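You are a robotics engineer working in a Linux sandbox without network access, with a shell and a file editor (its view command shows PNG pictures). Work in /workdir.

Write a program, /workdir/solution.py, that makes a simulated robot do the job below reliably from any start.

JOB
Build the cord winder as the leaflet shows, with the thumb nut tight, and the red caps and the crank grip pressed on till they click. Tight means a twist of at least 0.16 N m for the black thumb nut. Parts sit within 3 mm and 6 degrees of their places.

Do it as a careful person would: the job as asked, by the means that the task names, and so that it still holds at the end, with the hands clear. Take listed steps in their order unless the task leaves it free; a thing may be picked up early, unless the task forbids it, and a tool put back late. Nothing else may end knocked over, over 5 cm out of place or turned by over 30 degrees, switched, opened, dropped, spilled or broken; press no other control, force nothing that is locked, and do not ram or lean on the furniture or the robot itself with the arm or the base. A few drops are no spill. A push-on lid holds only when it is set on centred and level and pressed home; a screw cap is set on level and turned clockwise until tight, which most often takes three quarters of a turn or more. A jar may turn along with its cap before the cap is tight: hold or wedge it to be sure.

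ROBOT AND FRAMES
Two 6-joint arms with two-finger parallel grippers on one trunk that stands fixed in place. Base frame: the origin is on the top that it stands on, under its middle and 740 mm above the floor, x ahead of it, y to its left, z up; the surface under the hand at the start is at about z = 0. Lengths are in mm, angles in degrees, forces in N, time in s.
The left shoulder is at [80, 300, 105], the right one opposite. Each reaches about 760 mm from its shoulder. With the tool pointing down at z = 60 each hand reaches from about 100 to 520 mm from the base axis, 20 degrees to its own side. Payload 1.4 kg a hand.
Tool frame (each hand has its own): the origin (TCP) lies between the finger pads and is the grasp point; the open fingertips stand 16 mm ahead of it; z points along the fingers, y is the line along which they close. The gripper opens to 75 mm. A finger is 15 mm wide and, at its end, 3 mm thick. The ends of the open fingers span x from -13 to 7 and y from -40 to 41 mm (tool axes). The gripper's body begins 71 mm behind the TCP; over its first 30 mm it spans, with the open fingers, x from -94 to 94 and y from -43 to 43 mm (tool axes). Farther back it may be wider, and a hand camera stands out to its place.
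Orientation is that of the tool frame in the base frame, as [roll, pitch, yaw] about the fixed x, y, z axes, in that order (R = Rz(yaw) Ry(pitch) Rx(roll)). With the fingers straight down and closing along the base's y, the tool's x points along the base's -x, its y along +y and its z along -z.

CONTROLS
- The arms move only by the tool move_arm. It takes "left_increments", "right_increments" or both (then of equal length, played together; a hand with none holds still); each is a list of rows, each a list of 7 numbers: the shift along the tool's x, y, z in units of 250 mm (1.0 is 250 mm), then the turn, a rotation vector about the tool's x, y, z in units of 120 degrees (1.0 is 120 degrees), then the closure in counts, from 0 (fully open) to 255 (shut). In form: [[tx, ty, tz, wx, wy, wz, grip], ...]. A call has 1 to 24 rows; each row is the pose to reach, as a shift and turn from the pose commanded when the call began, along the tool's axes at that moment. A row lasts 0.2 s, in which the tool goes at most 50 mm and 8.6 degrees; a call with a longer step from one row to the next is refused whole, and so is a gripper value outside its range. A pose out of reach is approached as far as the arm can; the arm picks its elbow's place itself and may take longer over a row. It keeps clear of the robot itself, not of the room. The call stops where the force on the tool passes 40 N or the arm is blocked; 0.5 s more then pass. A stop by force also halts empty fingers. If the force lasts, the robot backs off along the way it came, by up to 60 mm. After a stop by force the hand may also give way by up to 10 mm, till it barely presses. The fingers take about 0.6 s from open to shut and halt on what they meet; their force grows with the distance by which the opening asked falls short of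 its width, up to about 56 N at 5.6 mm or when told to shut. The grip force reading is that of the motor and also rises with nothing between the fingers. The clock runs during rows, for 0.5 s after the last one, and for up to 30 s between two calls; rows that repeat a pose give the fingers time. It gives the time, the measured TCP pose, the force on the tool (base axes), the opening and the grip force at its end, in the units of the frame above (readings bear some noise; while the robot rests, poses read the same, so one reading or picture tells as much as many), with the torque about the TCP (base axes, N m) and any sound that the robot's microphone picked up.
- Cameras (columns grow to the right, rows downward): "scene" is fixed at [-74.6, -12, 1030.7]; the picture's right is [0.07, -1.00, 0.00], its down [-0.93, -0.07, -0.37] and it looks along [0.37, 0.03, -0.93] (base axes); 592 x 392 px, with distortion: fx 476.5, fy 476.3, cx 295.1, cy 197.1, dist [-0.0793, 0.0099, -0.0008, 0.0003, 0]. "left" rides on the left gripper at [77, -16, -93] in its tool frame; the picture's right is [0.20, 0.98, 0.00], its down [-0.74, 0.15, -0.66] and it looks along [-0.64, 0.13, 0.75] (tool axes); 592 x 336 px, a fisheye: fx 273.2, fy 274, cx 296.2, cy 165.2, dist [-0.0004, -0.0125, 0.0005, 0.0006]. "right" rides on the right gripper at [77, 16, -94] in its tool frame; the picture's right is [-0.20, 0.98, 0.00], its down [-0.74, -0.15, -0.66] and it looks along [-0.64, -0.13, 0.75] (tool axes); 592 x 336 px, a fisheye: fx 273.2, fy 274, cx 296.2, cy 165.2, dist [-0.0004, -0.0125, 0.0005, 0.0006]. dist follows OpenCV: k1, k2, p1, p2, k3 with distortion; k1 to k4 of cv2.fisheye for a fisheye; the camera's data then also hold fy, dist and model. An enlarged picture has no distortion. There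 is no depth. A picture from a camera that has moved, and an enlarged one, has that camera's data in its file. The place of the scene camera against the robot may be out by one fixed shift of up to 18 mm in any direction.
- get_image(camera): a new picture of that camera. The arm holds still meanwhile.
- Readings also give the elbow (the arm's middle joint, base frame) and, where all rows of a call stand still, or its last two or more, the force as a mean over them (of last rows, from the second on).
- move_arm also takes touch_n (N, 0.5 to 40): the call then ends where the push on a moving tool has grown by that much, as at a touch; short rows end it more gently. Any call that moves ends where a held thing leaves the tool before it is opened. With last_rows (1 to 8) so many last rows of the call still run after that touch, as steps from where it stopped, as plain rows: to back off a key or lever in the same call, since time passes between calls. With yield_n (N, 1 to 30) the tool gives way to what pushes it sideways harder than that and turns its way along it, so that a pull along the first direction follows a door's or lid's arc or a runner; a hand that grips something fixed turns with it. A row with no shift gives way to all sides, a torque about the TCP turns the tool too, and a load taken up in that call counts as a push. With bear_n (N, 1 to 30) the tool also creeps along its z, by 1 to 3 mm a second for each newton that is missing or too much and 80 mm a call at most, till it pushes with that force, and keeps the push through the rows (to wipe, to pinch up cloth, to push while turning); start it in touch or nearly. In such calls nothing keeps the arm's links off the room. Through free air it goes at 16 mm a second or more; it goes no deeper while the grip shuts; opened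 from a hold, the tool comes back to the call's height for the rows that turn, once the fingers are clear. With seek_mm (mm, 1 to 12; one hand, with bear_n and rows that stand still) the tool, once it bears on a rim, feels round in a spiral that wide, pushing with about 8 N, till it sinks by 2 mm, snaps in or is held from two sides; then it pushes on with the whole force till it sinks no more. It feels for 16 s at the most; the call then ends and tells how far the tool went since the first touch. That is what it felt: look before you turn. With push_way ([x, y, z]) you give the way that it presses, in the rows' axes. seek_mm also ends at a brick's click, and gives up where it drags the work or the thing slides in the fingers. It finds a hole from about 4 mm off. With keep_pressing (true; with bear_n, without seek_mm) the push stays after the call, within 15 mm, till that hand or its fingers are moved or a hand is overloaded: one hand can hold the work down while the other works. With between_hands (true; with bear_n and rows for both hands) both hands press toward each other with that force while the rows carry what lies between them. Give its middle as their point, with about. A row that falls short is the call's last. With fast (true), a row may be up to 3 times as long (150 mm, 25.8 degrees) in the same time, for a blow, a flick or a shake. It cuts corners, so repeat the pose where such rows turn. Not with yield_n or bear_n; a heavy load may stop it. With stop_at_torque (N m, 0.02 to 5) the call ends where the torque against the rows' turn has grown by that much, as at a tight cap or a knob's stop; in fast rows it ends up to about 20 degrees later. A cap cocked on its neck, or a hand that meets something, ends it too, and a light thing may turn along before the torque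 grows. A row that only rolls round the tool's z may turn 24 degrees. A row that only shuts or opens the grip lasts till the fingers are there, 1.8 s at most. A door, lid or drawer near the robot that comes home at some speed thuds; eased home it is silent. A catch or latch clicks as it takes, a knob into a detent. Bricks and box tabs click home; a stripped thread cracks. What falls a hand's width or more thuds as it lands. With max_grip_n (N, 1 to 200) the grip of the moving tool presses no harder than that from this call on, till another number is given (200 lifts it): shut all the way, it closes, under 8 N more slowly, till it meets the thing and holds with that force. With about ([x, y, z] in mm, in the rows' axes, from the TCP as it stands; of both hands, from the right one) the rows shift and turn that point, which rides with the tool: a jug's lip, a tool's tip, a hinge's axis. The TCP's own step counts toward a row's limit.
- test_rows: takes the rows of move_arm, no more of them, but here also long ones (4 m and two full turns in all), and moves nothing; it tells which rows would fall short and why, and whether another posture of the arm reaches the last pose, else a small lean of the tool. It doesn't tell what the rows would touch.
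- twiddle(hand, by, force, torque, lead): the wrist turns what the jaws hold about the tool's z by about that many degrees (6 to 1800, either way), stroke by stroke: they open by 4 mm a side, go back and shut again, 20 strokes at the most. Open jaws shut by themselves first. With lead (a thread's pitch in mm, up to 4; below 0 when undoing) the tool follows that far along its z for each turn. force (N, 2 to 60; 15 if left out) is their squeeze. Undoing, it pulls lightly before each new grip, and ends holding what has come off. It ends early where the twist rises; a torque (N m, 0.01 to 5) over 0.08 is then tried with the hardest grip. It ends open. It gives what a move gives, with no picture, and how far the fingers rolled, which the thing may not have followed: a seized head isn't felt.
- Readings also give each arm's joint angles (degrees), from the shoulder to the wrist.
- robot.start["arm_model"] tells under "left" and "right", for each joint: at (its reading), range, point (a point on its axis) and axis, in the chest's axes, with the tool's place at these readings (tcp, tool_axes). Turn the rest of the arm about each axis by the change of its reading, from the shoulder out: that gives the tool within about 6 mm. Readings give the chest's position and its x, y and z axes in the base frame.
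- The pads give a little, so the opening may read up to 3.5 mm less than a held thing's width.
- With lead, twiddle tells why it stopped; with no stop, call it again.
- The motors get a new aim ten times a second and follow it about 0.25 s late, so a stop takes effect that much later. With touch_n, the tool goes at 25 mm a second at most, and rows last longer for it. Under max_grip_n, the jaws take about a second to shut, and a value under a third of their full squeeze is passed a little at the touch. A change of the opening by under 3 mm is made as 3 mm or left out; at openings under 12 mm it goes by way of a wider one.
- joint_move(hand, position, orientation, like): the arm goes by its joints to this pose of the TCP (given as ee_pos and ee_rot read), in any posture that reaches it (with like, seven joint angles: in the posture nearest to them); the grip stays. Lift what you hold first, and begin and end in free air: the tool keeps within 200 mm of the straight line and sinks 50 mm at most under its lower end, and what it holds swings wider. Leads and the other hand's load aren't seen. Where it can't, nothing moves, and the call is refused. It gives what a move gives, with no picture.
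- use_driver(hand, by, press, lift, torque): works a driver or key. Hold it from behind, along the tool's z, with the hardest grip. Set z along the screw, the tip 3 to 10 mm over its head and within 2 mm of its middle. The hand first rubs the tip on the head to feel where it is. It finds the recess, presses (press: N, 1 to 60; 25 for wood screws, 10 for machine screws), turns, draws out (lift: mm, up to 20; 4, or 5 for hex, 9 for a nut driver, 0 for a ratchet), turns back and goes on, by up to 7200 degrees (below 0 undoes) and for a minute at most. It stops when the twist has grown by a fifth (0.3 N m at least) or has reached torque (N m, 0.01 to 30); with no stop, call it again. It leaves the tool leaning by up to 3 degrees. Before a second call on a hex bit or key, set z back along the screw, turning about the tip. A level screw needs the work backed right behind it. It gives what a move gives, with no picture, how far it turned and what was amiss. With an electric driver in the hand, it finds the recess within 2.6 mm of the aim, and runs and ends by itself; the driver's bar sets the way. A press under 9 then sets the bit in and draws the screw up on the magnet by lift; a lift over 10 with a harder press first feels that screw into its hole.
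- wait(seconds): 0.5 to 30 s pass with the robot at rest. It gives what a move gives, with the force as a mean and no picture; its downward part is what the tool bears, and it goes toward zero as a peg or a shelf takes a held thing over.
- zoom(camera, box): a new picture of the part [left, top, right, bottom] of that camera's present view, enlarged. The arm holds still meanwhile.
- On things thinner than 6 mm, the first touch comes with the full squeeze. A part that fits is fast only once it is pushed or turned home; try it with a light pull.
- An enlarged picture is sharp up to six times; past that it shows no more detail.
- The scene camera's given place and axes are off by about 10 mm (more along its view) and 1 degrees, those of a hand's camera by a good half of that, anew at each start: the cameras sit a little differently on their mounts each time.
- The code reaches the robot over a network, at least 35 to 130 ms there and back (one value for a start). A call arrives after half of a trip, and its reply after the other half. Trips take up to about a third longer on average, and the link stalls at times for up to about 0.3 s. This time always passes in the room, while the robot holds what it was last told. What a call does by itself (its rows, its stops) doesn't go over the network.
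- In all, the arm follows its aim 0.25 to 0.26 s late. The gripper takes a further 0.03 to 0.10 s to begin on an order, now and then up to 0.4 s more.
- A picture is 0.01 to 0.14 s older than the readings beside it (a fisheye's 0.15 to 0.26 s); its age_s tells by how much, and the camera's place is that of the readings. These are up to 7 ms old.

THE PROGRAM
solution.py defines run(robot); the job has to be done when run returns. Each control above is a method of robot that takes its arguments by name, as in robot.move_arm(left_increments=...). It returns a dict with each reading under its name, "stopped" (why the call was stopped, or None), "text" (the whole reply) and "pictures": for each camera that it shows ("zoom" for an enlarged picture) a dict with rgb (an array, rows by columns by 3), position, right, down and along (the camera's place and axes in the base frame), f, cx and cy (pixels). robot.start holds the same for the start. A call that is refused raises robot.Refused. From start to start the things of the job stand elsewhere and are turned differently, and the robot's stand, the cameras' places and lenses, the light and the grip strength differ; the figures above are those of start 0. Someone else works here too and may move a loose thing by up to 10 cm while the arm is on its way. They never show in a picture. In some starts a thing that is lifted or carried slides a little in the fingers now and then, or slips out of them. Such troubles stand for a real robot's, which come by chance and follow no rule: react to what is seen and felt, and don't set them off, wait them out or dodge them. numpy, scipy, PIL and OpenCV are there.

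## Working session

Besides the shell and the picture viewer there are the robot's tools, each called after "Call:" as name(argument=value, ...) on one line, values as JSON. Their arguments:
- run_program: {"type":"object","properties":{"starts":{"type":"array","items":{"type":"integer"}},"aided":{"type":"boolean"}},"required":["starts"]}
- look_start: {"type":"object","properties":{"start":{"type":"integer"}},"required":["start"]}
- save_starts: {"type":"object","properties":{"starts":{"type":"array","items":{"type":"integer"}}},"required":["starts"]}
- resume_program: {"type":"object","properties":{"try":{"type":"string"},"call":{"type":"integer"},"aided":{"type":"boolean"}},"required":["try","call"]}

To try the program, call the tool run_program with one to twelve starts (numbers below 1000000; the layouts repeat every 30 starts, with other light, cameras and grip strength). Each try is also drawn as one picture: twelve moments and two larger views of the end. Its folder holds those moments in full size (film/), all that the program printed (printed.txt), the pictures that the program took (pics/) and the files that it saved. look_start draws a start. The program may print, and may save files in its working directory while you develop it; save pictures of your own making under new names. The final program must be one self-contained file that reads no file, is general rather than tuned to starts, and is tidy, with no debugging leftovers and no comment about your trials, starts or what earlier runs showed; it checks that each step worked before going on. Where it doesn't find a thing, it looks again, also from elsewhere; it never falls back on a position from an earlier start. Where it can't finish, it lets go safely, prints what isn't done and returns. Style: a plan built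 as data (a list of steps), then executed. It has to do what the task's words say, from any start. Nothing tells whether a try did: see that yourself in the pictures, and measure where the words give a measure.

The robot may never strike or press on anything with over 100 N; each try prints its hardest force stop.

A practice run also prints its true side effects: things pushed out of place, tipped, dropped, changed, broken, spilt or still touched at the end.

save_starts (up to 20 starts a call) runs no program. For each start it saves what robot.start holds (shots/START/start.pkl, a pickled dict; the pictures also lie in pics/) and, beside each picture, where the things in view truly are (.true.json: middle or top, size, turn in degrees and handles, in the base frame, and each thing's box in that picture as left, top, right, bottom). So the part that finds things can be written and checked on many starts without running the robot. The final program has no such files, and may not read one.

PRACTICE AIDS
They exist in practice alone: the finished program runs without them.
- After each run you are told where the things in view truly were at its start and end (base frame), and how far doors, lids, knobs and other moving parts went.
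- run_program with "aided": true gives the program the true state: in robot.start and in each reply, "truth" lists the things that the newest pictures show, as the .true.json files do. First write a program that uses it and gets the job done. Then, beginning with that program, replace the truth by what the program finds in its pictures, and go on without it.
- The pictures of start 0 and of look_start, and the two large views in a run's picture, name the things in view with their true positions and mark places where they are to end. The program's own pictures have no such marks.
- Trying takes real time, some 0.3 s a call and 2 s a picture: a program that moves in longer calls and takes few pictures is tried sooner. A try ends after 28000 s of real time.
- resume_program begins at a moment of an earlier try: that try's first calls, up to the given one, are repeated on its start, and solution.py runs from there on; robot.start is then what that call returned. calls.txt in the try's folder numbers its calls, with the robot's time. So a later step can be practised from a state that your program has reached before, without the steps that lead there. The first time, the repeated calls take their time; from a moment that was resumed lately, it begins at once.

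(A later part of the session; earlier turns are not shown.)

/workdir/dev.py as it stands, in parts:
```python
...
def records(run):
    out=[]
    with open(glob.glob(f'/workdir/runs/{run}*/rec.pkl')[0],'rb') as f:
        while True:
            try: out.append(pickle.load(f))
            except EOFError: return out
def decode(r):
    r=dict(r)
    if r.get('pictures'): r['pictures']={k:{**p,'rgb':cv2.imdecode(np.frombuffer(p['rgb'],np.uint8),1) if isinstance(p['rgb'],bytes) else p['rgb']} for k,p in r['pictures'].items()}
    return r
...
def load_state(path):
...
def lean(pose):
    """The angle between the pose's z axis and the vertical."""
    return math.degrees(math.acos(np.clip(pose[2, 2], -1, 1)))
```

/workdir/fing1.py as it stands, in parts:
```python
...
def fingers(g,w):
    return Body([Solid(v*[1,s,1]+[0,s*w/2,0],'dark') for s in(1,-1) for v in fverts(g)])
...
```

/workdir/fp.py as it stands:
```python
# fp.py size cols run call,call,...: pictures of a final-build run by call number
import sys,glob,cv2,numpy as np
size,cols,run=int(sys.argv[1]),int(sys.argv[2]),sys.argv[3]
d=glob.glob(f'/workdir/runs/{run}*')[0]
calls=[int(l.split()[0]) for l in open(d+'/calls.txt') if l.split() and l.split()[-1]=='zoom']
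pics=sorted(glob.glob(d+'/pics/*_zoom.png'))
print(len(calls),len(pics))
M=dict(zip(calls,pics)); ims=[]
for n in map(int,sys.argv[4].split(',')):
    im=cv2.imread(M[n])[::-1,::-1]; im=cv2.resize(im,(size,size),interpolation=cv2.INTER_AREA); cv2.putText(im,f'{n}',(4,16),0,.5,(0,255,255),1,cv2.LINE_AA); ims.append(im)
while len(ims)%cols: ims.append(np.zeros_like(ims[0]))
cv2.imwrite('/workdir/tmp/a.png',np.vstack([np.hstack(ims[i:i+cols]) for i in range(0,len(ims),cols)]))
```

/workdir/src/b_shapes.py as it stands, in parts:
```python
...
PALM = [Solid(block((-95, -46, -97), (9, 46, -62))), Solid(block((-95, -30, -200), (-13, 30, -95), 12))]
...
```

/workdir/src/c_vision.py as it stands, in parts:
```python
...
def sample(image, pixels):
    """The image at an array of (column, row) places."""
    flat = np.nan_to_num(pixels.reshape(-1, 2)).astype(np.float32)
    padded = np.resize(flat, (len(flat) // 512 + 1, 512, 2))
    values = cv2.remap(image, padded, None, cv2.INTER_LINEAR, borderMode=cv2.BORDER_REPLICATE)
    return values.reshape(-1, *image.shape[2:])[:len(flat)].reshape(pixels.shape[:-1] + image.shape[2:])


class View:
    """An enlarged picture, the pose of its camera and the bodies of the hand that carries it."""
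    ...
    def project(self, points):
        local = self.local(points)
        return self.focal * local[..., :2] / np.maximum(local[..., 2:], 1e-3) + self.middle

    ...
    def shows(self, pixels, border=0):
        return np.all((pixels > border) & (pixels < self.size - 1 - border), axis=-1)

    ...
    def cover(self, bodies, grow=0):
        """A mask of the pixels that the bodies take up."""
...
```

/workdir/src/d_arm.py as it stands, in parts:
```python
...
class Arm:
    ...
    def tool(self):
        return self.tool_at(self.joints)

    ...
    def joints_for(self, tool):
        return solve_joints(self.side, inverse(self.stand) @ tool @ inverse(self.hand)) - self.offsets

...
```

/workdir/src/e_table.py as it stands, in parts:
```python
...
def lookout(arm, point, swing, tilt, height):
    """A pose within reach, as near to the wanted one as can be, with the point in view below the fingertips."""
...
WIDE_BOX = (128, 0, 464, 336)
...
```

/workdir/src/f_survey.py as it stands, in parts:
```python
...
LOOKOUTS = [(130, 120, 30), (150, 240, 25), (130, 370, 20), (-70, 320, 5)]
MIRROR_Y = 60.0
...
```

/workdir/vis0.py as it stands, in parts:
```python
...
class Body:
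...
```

View /workdir/runs/064_start373/film.png

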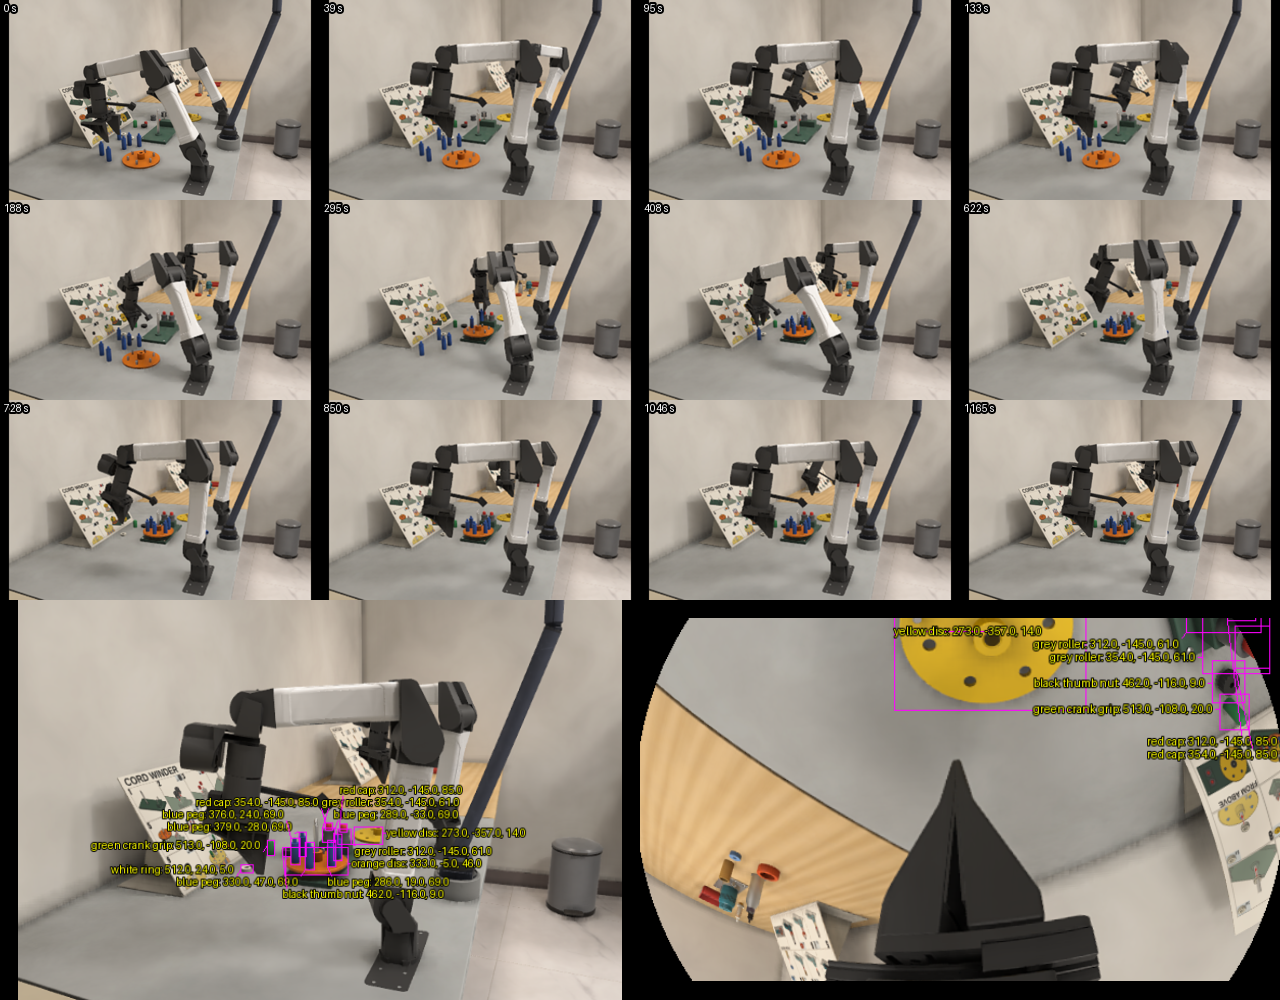

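```bash
cd /workdir && sed -n 300,420p runs/064_start373/calls.txt | awk '{printf "%s %s %s; ", $1,$2,substr($4,1,4)}'
```

```text
300 380.9 zoom; 301 382.6 move; 302 382.6 zoom; 303 383.9 move; 304 385.1 move; 305 386.7 move; 306 386.8 zoom; 307 391.4 move; 308 391.5 zoom; 309 393.4 move; 310 393.5 zoom; 311 395.4 move; 312 395.5 zoom; 313 397.5 move; 314 397.6 zoom; 315 399.9 move; 316 401.1 move; 317 402.8 move; 318 404.5 move; 319 404.6 zoom; 320 407.7 move; 321 408.7 move; 322 408.8 zoom; 323 410.7 move; 324 410.8 zoom; 325 412.0 move; 326 413.0 move; 327 414.0 move; 328 415.2 move; 329 416.6 move; 330 416.7 zoom; 331 423.1 move; 332 424.3 move; 333 424.3 zoom; 334 426.7 move; 335 426.8 zoom; 336 429.0 move; 337 429.1 zoom; 338 431.3 move; 339 431.4 zoom; 340 434.0 move; 341 435.1 move; 342 436.9 move; 343 438.4 move; 344 438.5 zoom; 345 441.3 move; 346 442.5 move; 347 442.6 zoom; 348 444.5 move; 349 445.5 move; 350 446.5 move; 351 447.7 move; 352 448.9 move; 353 450.5 move; 354 454.2 move; 355 455.4 move; 356 455.4 zoom; 357 457.6 move; 358 458.6 move; 359 459.6 move; 360 460.8 move; 361 461.9 move; 362 463.5 move; 363 463.6 zoom; 364 466.2 move; 365 466.3 zoom; 366 469.0 move; 367 469.1 zoom; 368 471.7 move; 369 473.3 move; 370 473.4 zoom; 371 475.4 move; 372 476.4 move; 373 477.3 move; 374 478.7 move; 375 479.9 move; 376 481.5 move; 377 484.9 move; 378 486.1 move; 379 486.2 zoom; 380 488.5 move; 381 489.7 move; 382 490.7 move; 383 492.5 move; 384 492.6 zoom; 385 498.0 move; 386 500.7 move; 387 501.9 move; 388 502.0 zoom; 389 504.0 move; 390 505.0 move; 391 505.1 zoom; 392 508.0 move; 393 509.0 move; 394 509.1 zoom; 395 511.0 move; 396 512.0 move; 397 512.0 zoom; 398 513.5 move; 399 514.5 move; 400 514.6 zoom; 401 516.2 move; 402 517.2 move; 403 517.2 zoom; 404 519.0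 move; 405 520.0 move; 406 520.0 zoom; 407 521.5 move; 408 524.2 move; 409 525.4 move; 410 525.5 zoom; 411 527.0 move; 412 527.9 move; 413 528.0 zoom; 414 529.5 move; 415 530.5 move; 416 530.6 zoom; 417 532.3 move; 418 533.3 move; 419 533.3 zoom; 420 535.2 move; 
```

```bash
cd /workdir && python3 fp.py 380 4 064_start373 319,333,335,337,339,344,347,356,363,365,367,370
```

```text
320 320
```

View /workdir/tmp/a.png

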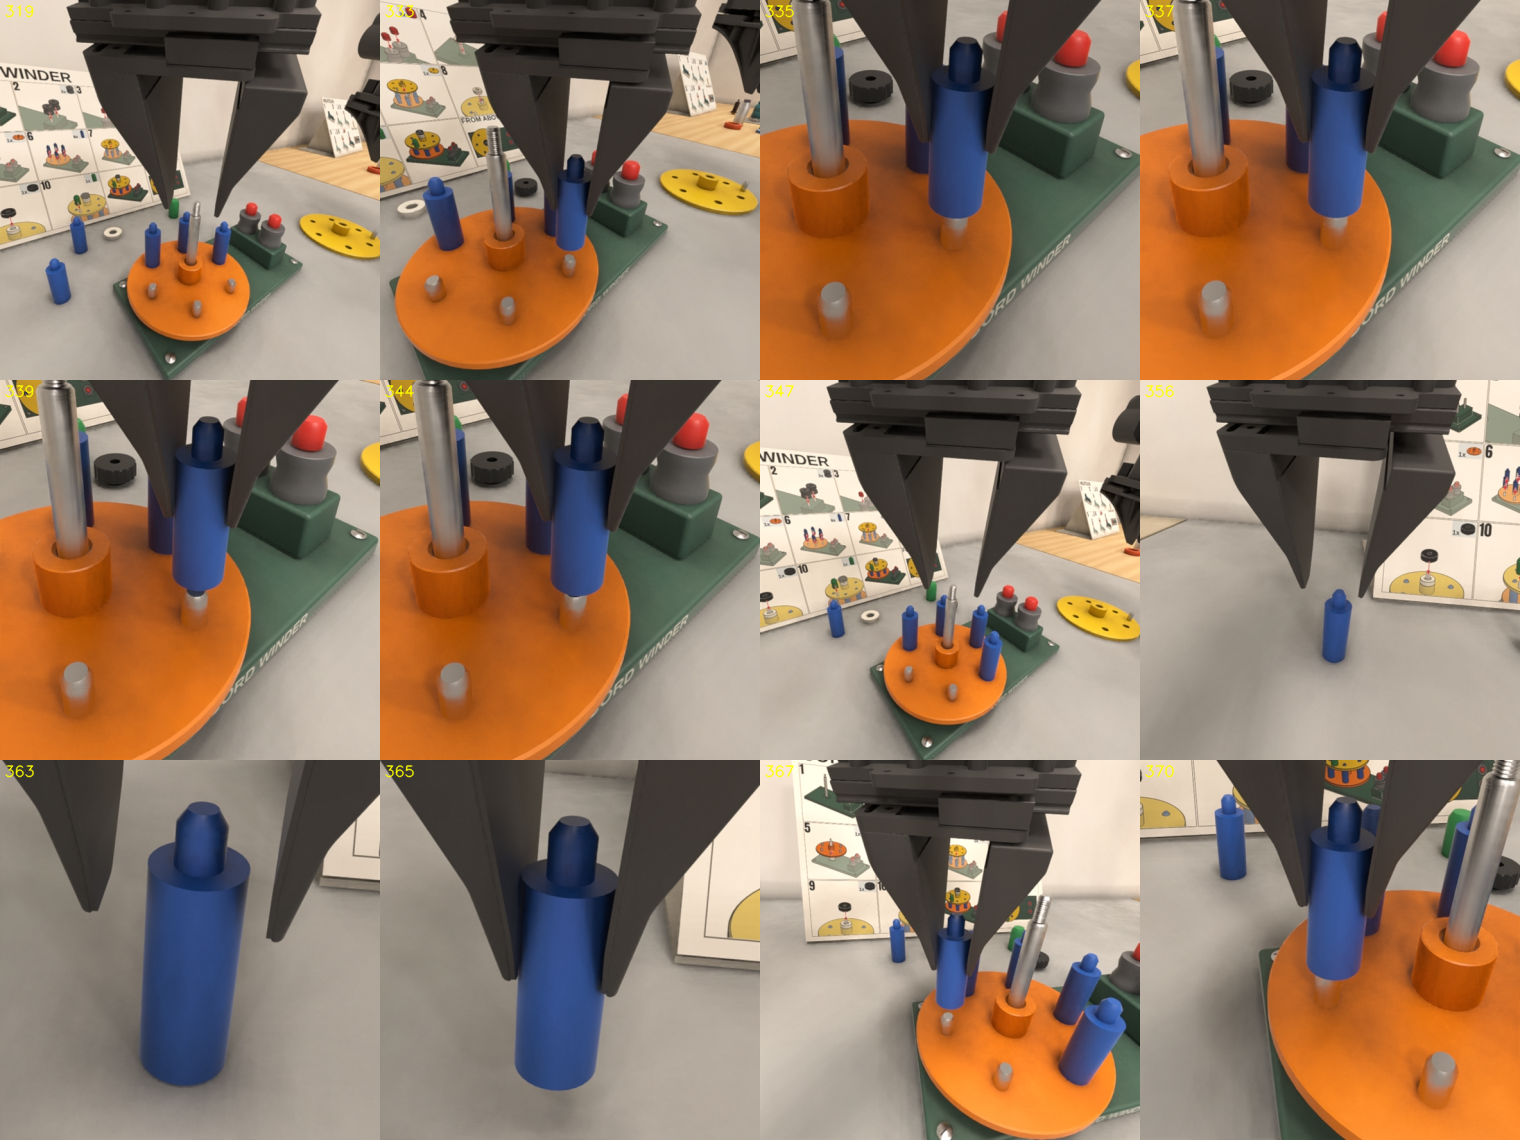

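```bash
cd /workdir && sed -i "s|pics=sorted(glob.glob(d+'/pics/\*_zoom.png'))|pics=sorted(glob.glob(d+'/pics/*_zoom.png'),key=lambda p:int(p.split('/')[-1].split('_')[0]))|" fp.py && python3 fp.py 380 4 064_start373 319,333,335,337,339,344,347,356,363,365,367,370
```

```text
320 320
```

View /workdir/tmp/a.png

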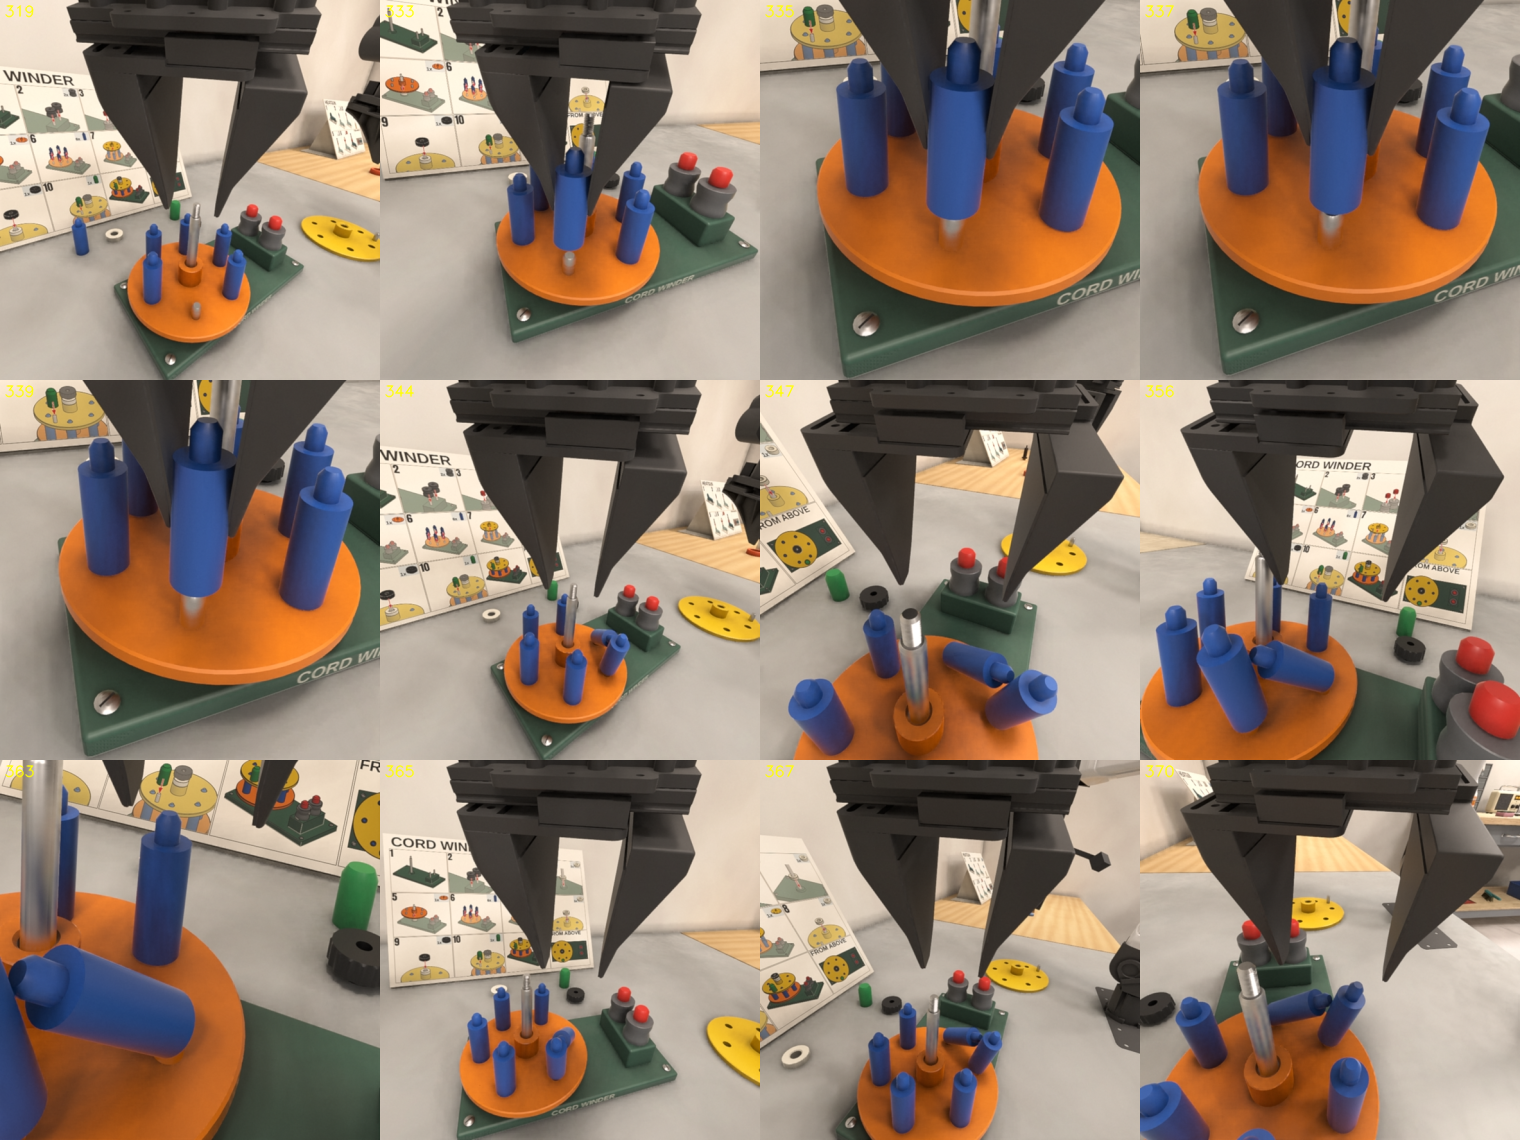

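```bash
cd /workdir && for d in runs/0{38,39,41,51,53,55}*; do [ -f $d/out.txt ] && echo -n "$(basename $d):$(grep -c 'STEP blue' $d/out.txt)/$(grep -c STRAIGHTEN $d/out.txt) "; done; echo; python3 fp.py 300 5 064_start373 379,384,388,391,394,397,400,403,406,410,413,416,419,$(awk '$1>419 && $4=="zoom"{print $1}' runs/064_start373/calls.txt | head -12 | paste -sd,)
```

```text
038_start100:7/0 038_start102:7/0 038_start104:6/0 038_start106:7/0 038_start96:0/0 038_start98:6/0 039_start120:6/0 039_start121:6/0 039_start122:6/0 039_start123:6/0 039_start124:6/0 039_start125:6/0 039_start126:6/0 039_start127:6/0 039_start128:6/0 051_start140:6/1 051_start141:6/0 051_start142:6/0 051_start143:6/0 051_start144:6/0 051_start145:6/0 051_start146:6/0 051_start147:6/0 051_start148:6/0 053_start170:6/0 053_start171:6/0 053_start172:6/0 053_start173:6/0 053_start174:6/0 053_start175:6/1 053_start176:6/0 053_start177:6/0 053_start178:6/0 055_start179:0/0 055_start180:0/0 055_start181:6/0 055_start182:0/0 055_start183:8/0 055_start184:6/0 055_start185:6/0 055_start186:7/0 055_start187:8/0 
320 320
```

View /workdir/tmp/a.png

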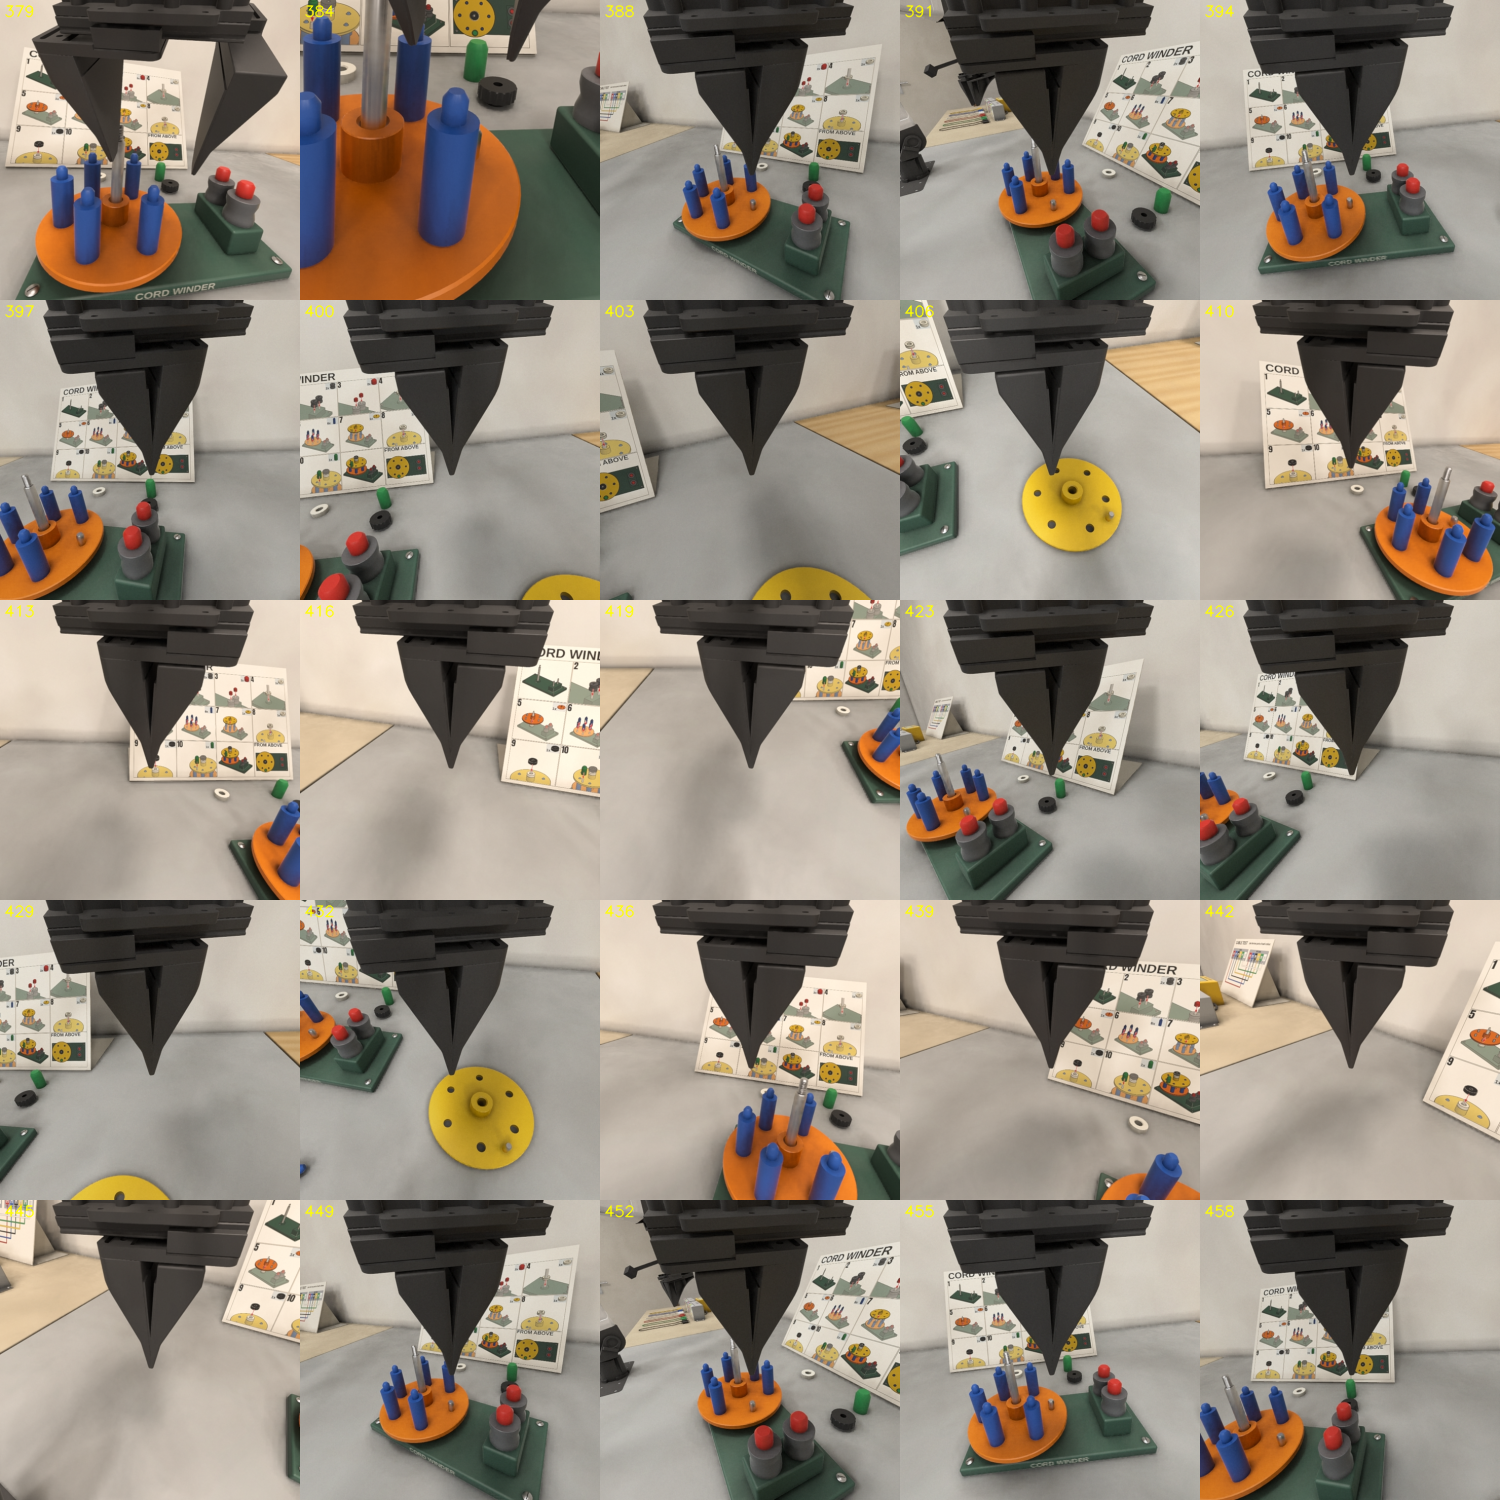

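```bash
cd /workdir && sed -n 25,110p src/c_vision.py | grep -n "def \|class " ; cat > cov.py <<'E'
from dev import *
arms,table=load_state('/workdir/runs/063_start317/state_00.pkl'); R=records('063_start317')
wide={}
for n,(nm,k,r) in enumerate(R):
    if nm=='zoom' and tuple(k['box'])==WIDE_BOX: wide[k['camera']]=decode(r)['pictures']['zoom']
xs,ys=np.arange(330,-211,-30),np.arange(540,-451,-15)
cells=np.array([[(x,y,10.) for y in ys] for x in xs])
def cov(L,swings):
    tot=np.zeros(cells.shape[:2],int)
    for arm in arms:
        for x,y,tilt in L:
            for sw in swings:
                p=np.array([x,y if arm.side>0 else MIRROR_Y-y,0])
                try: tool=lookout(arm,p,sw,tilt,180)
                except Trouble: print('no',arm.name,p,sw); continue
                v=View(wide[arm.name],tool@arm.mount,fingers(tool,0)+[Body(PALM,tool)],arm.grey)
                px=v.project(cells); ok=v.shows(px)&(sample(v.cover(v.hand,4),px)==0)&(np.linalg.norm(cells-v.camera[:3,3],axis=2)<450)
                tot+=ok
                if L is not LOOKOUTS and (x,y,tilt) not in LOOKOUTS: print(arm.name,p,sw,tool[:3,3],v.camera[:3,3],'tilt %.0f'%(180-lean(tool)),arm.joints_for(tool))
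    for x,row in zip(xs,tot): print('%4d'%x,''.join('.' if c==0 else str(min(c,9)) for c in row))
print([a.foot for a in arms]); cov(LOOKOUTS,(0,30)); cov(LOOKOUTS+eval(sys.argv[1]),(0,30))
E
python3 cov.py "[(-150,130,5),(-120,470,5)]"
```

```text
7:def sample(image, pixels):
15:class View:
18:    def __init__(self, picture, camera, hand, grey):
24:    def local(self, points):
27:    def project(self, points):
31:    def rays(self, pixels):
35:    def shows(self, pixels, border=0):
38:    def scale(self, points):
43:    def near(self, body, others, reach=10.0):
45:        def box(corners, margin):
53:    def clarity(self, body, others):
64:    def colour(self, name):
74:    def shade(self, value, tint):
81:    def cover(self, bodies, grow=0):
[array([-269.93,  362.57]), array([-286.44, -243.91])]
 330 .................111111111........................1111111111.......
 300 ...........111111111111111.................11123333333222223222211.
 270 ......111113333333433333221111111111...1233433343445554333232222111
 240 ..11112322233555444544555542211111122322455554556556664333433322222
 210 1123222232355555555555566655554443445444455666666666665544533343322
 180 1233333244445666667777777755556667766555578777777777766556555554443
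 150 2222445554445667777778888866756677787667779988777777766555555544443
 120 2333355555445777777788887788765677887799888999877777776555555544344
  90 3333445555655777777888778887767768877889998999887777775455555544444
  60 4445444555565677778877788877777677687778899878888777664555444444444
  30 4444455545555667787777777776566777667777888877777676654444454444444
   0 3444444445444443444556655566666655666666766665655544224445333333333
 -30 3334443333334433334333333444455533444445564443222222222122222333321
 -60 2222233333332222222233222222222322223332232222222222222222222222221
 -90 122222222222222222222222222111..11111122112222222222222222222222211
-120 1112222222222222222222221111............11122222222222222222222211.
-150 111122222222222222221111111...............1111111222222222211111...
-180 ...11111111111111............................111111.....111111.....
-210 ......1111111......................................................
left [-150  130    0] 0 [-184.34  174.57  180.  ] [-240.42  243.81  270.65] tilt 5 [63.16 -8.24 98.42 83.83 88.53 -2.04]
left [-150  130    0] 30 [-211.64  157.21  180.  ] [-298.72  191.63  265.96] tilt 8 [ 68.63 -10.18  99.67  82.91  93.21  33.19]
left [-120  470    0] 0 [-131.61  454.74  140.  ] [-183.89  395.    239.27] tilt 1 [-33.37 -11.79 112.05  80.49  90.32  -0.31]
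left [-120  470    0] 30 [-123.17  446.93  150.  ] [-138.57  369.05  249.27] tilt 1 [-36.55 -12.55 110.33  82.8   89.99  26.5 ]
right [-150.  -70.    0.] 0 [-181.29 -101.2   150.  ] [-241.36 -148.57  224.36] tilt 5 [ 51.46 -15.59 111.83  82.23  89.15   0.28]
right [-150.  -70.    0.] 30 [-161.5  -112.66  150.  ] [-189.84 -183.72  224.36] tilt 5 [ 49.27 -15.5  111.78  82.98  86.48 -31.82]
right [-120. -410.    0.] 0 [-150.26 -370.77  160.  ] [-190.15 -305.49  234.36] tilt 5 [-42.65 -12.45 107.75  83.84  91.03   2.85]
right [-120. -410.    0.] 30 [-175.37 -388.29  160.  ] [-246.22 -350.73  230.37] tilt 8 [-48.02 -16.57 110.46  83.44  86.54 -32.27]
 330 .................111111111........................1111111111.......
 300 ...........111111111111111.................11123333333222223222211.
 270 ......111113333333433333221111111111...1233433343445554333232222111
 240 ..11112322233555444544555542211111122322455554556556664333433322222
 210 1123222232355555555555566655554443445444455666666666665544533343322
 180 2444444355545666667777777755556667766555578777777777766556566665543
 150 4444556665555667777778888866756677798777779999888777766555666655554
 120 4555576666556777777799998788765688999999999999988788887666777766566
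  90 5555667766766777777999889998879879988999999999998888886567777766665
  60 6667666777676777779999999999999899798999999989999888775677666666665
  30 6666677767778888899999999998688999878899999999888787765666676666665
   0 4666666667667764566778877788777877778888988887866665336667555555554
 -30 4456665555556655556555556777666644666678886665444333344344444555542
 -60 3344455555554444444455455555444543445555565444444433344444444444432
 -90 2334444444443445444444555554333233333355556544444334334444444444433
-120 2234444444443333444445554444333333333334555554444334333344444444332
-150 3333444444442233334434455554444444444444445544332332333334433333222
-180 222333333321111221113344444444444444444444443442211.....22333322222
-210 2222223322211....111234444444444444444444444432.............2222222
```

```bash
cd /workdir && ls && cmp solution.py old/solution_v12.py && echo same && wc -l solution.py src/* && cat src/f_survey.py
```

```text
__pycache__
ba.py
bench.py
bench2.py
build.sh
chk.py
cov.py
dev.py
dims.py
exp_run.py
explib.py
final.sh
fing1.py
fingdef.py
fp.py
harness.py
jl.py
kin.py
lg.sh
lint.py
marg.py
mont.py
ms.py
old
pics
plot.py
runs
shots
show.py
solution.py
src
start0
t1.py
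t10.py
t11.py
t12.py
t13.py
t14.py
t15.py
t16.py
t17.py
t18.py
t19.py
t2.py
t20.py
t21.py
t22.py
t23.py
t24.py
t25.py
t26.py
t27.py
t28.py
t29.py
t3.py
t30.py
t31.py
t32.py
t33.py
t4.py
t5.py
t6.py
t7.py
t8.py
t9.py
tmp
vis0.py
x1.py
x10.py
x11.py
x2.py
x3.py
x4.py
x5.py
x6.py
x7.py
x8.py
x9.py
y1.py
y2.py
y2a.py
same
  2278 solution.py
   233 src/a_geom.py
   103 src/b_shapes.py
   299 src/c_vision.py
   233 src/d_arm.py
   284 src/e_table.py
   233 src/f_survey.py
   135 src/g_grasp.py
   792 src/h_work.py
  4590 total


# ------------------------------------------------------------------ finding the leaflet and the parts

def find_leaflet(views, table):
    """The leaflet, from the places where its white margin is brighter than what lies around it."""
    half = LEAFLET_WIDTH / 2
    edge = np.array([(0, y, 0) for y in np.linspace(4 - half, half - 4, 14)]
                    + [(0, side * half, z) for side in (1, -1) for z in range(8, 80, 12)])
    outward = np.where(edge[:, 2:] > 0, np.sign(edge) * [0, 1, 0], -UP)
    probes = carry(LEAFLET_LEAN, edge + outward * np.array([-4, 5, 16])[:, None, None])
    covers = [view.cover(view.hand + [table.plate], 3) for view in views]

    def best_of(xs, ys, yaw):
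        places = np.array([(x, y, 0) for x in xs for y in ys])
        points = carry(spin(2, yaw), probes) + places[:, None, None]
        total, seen = 0.0, 1.0
        for view, cover in zip(views, covers):
            pixels = view.project(points)
            level = np.log(sample(view.image[..., 1], pixels) + 4)
            weight = ((sample(cover, pixels) == 0) & view.shows(pixels)).all(1)
            total += weight * np.clip((level[:, 0] - level[:, 1:].max(1)) / 0.15, -0.3, 1)
            seen += weight
        scores = (total / seen).mean(1)
        return scores.max(), *places[scores.argmax(), :2], yaw

    _, x, y, yaw = max(best_of(range(160, 340, 6), range(-220, 221, 8), yaw) for yaw in range(-9, 10, 3))
    score, x, y, yaw = max(best_of(x + np.arange(-8, 9, 2), y + np.arange(-12, 13, 3), yaw + more)
                           for more in range(-2, 3))
    dbg('leaflet', score, x, y, yaw)
    return Body(LEAFLET, shift(x, y) @ spin(2, yaw)) if score > 0.25 else None


def turned_to_marks(view, kind, pose, others):
    """The pose of a disc, turned about its axis so that studs, holes and pin lie where its face has blots."""
    face = view.cover([Body(kind.solids[:1], pose @ np.diag([0.95, 0.95, 1, 1]))]) > view.cover(others, 3)
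    if not face.any():
        return pose
    shade = np.log(view.image[..., 0] + 4)
    blots = np.maximum(1 - view.colour(kind.colour), ramp(np.median(shade[face]) - shade, 0.35, 0.7))
    blots = cv2.GaussianBlur(np.where(face, blots, 0.15).astype(np.float32), (0, 0), 0.8 * view.scale(pose[:3, 3]))
    points = np.array([0.7 * corner + 0.3 * mark.centre for mark in kind.marks
                       for corner in mark.points[::len(mark.points) // 12]])
    points[:, 2] = np.maximum(points[:, 2], DISC_TOP)
    turns = np.arange(-180, 180)
    pixels = view.project(np.array([carry(pose @ spin(2, turn), points) for turn in turns]))
    scores = np.where(view.shows(pixels), sample(blots, pixels), 0.15).mean(1) - 0.03 * (np.abs(turns) > 20)
    return pose @ spin(2, turns[scores.argmax()])


def rising(bodies, level):
    """Those pieces of the bodies that rise above the level."""
    pieces = [Body([solid], body.pose) for body in bodies for solid in body.solids]
    return [piece for piece in pieces if piece.corners()[:, 2].max() > level + 2]


def likeness(view, part, others):
    """How fully the part's colour fills its place in the view without spilling over its outline."""
    own, band = view.cover([part]), max(2, round(3 * view.scale(part.middle)))
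    free = view.cover(rising(others, part.pose[2, 3]), 2) == 0
    inside, outside = free & (own > 0), free & (view.cover([part], band) > view.cover([part], 1))
    colour = view.colour(part.kind.colour)
    return colour[inside].sum() / (inside.sum() + 20) - colour[outside].sum() / (outside.sum() + 20)


def rated(view, part, others, fit):
    """The part as the fit has moved it, with its merit."""
    part = Part(part.kind, fit.move @ part.pose)
    part.merit = fit.quality * likeness(view, part, others)
    return part


def fit_propped(view, part, others):
    """A disc at any height and slant, going by the patch of its colour that most overlaps its place."""
    patches = cv2.connectedComponents((view.colour(part.kind.colour) > 0.5).astype(np.uint8))[1]
    overlaps = np.bincount(patches[view.cover([part]) > 0], minlength=2)[1:]
    if overlaps.max() < 100:
        return part
    rays = view.rays(cv2.convexHull(np.argwhere(patches.T == overlaps.argmax() + 1))[:, 0])
    first, second = rays[list(divmod((rays @ rays.T).argmin(), len(rays)))]
    distance = 2 * part.kind.radius / np.linalg.norm(first - second)
    pose = shift(*(view.camera[:3, 3] + distance * unit(first + second)))
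    for reach in (25, 15, 6):
        windows = narrowing(reach * view.focal / distance)
        pose = Fit([(view, [Body(part.solids[:3], pose)], others)], carry(pose, DISC_TOP * UP),
                   [reach] * 5 + [0.01], windows + [4], windows[-2:] + [4, 3]).move @ pose
    part = Part(part.kind, turned_to_marks(view, part.kind, pose, others))
    return rated(view, part, others, Fit([(view, [part], others)], part.middle, [3] * 6, (), windows + [4, 3, 2.5, 2]))


def fit_resting(view, part, others, reach):
    """The part where it rests according to the view, within reach of where it was thought to be."""
    others = view.near(part, others + view.hand, reach)
    pose = search(view, [part], others, part.middle, reach, True) @ part.pose
    part = Part(part.kind, turned_to_marks(view, part.kind, pose, others) if part.kind.marks else pose)
    turn = 3 if part.kind.marks or part.kind.lying else 0.01
    scale = view.scale(part.middle)
    fit = Fit([(view, [part], others)], part.middle, [5, 5, 1, 0.01, 0.01, turn],
              narrowing(scale * max(3, part.kind.radius / 9)) + [4], narrowing(1.2 * scale) + [4, 3, 2.5])
    part = rated(view, part, others, fit)
    rival = fit_propped(view, part, others) if part.kind.marks and part.merit < 0.55 else part
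    dbg('   propped?', '%.2f %.2f' % (part.merit, rival.merit), rival.pose[:3, 3], 'lean %.1f' % lean(rival.pose)) if rival is not part else None
    return rival if rival.merit > max(part.merit + 0.2, 0.4) and rival.pose[2, 3] > -5 else part


FAIR_MERIT, GOOD_MERIT = 0.22, 0.5


def recognise(views, postures, place, others):
    """The part near the place, in that one of the postures which the clearest views bear out best."""
    views = sorted(views, key=lambda view: -view.clarity(Part(postures[0], shift(*place)), others))[:3]
    parts = [fit_resting(view, Part(posture, shift(*place) @ spin(2, yaw)), others, 25)
             for posture in postures for yaw in range(0, 360, 20 if posture.lying else 360)
             for view in views[:1 if posture.lying else 3]]
    return max(parts, key=lambda part: part.merit - 0.1 * part.fallen)


def find_parts(views, postures, floor, known, count):
    """Up to count parts of one kind that the views show on the floor, beside the known bodies."""
    kind, low, high = postures[0], floor.corners().min(0), floor.corners().max(0)
    places = np.stack(np.meshgrid(np.arange(low[0], high[0], 3), np.arange(low[1], high[1], 3), high[2]), -1)[:, :, 0]
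    cells = places + UP * np.mean([posture.solids[0].centre[2] for posture in postures])
    pixels = [view.project(cells) for view in views]
    weights = [view.shows(at) * view.scale(cells) for view, at in zip(views, pixels)]
    colours = [sample(view.colour(kind.colour), at) for view, at in zip(views, pixels)]

    def mask(bodies):
        for view, at, weight in zip(views, pixels, weights):
            weight *= 1 - sample(view.cover(bodies + view.hand, 4), at)

    mask(rising(known, high[2]))
    found, untried, size = [], floor.covers(places).astype(float), int(kind.radius / 2)
    for _ in range(count + 7):
        votes = sum(weight * colour for weight, colour in zip(weights, colours)) / (sum(weights) + 0.8)
        votes = (cv2.blur(votes, (size, size)) - cv2.blur(votes, (3 * size, 3 * size))) * untried
        cell = np.unravel_index(votes.argmax(), votes.shape)
        if votes[cell] < 0.12 or len(found) == count:
            break
        part = recognise(views, postures, places[cell], known + found)
        dbg(kind.name, round(votes[cell], 2), places[cell], part.pose[:2, 3], round(part.merit, 2), part.fallen * ('lying %.0f' % heading(part.pose[:2, 0]) if part.kind.lying else 'upside down'))
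        untried *= np.linalg.norm(places - places[cell], axis=2) > kind.radius
        if part.merit > FAIR_MERIT + 0.1 * (part.fallen or high[2] > 0):
            found.append(part)
            mask([part])
    for view in views:
        view.maps.clear()
    return found


# Places to look at for loose parts (for the left arm): x, y and the hand's tilt.
LOOKOUTS = [(130, 120, 30), (150, 240, 25), (130, 370, 20), (-70, 320, 5)]
MIRROR_Y = 60.0


def park(arm, table):
    goal = shift(*arm.foot) @ spin(2, 25 * arm.side) @ hand_pose((215, 0, 175), 0, 10)
    if np.linalg.norm(arm.tool[:3, 3] - goal[:3, 3]) > 25:
        travel(arm, table, goal)


def make_room(arms, table, arm):
    for other in arms:
        if other is not arm:
            park(other, table)


def nearest_arm(arms, table, part):
    """The arm whose hand is nearest to the part; the other one makes room for it."""
    arm = min(arms, key=lambda arm: np.linalg.norm(arm.tool[:3, 3] - part.middle))
    make_room(arms, table, arm)
    return arm


def lookouts(arm):
    return [(np.array([x, y if arm.side > 0 else MIRROR_Y - y, 0]), tilt) for x, y, tilt in LOOKOUTS]


def look_around(arm, table):
    views = []
    for point, tilt in lookouts(arm):
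        travel(arm, table, lookout(arm, point, 0, tilt, 180))
        views.append(arm.view(WIDE_BOX))
    park(arm, table)
    return views


def find_missing(arms, table):
    """Looks for the parts whose place isn't known: where they were last, then all over the table."""
    looks = [(min(arms, key=lambda arm: arm.reach_to(point)), point, swing, 25)
             for swing in (0, 35, -35) for point in table.hints]
    near_first = sorted(arms, key=lambda arm: sum(arm.reach_to(point) for point in table.hints))
    looks += [(arm, point, swing, tilt) for swing in (0, 30) for arm in near_first for point, tilt in lookouts(arm)]
    views = []
    for arm, point, swing, tilt in looks:
        if not table.missing():
            table.hints = []
            return
        try:
            make_room(arms, table, arm)
            travel(arm, table, lookout(arm, point, swing, tilt, 180))
        except Trouble:
            continue
        arm.set_opening(0)
        views = views[-2:] + [arm.view(WIDE_BOX)]
        for kind, count in table.missing():
            finds = [find_parts(views, kind.postures, floor, table.bodies(), count) for floor in table.floors()]
            table.parts += max(finds, key=lambda parts: sum(part.merit for part in parts))


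# Poses (for the left arm) in which a camera is calibrated on the fingers: the place, the bearing and the tilt.
FINGER_POSES = [((300, 380, 150), 25, 8), ((240, 420, 170), 45, 5), ((330, 300, 190), 0, 15)]


def calibrate_camera(arm, table):
    for (x, y, z), bearing, tilt in FINGER_POSES:
        travel(arm, table, hand_pose((x, y * arm.side, z), bearing * arm.side, tilt))
        if arm.calibrate_camera():
            return
    raise Trouble(f"the {arm.name} camera doesn't show the fingers where they should be")


def survey(arms, table):
    views = []
    for arm in arms:
        calibrate_camera(arm, table)
    for arm in arms:
        arm.set_opening(0)
        views += calibrate_arm(arm, table) + look_around(arm, table)
        dbg(arm.name, arm.calibration)
    table.leaflet = find_leaflet(views, table)
    for kind in KINDS:
        table.parts += find_parts(views, [kind], TABLE_TOP, table.bodies(), kind.count)
    find_missing(arms, table)
```

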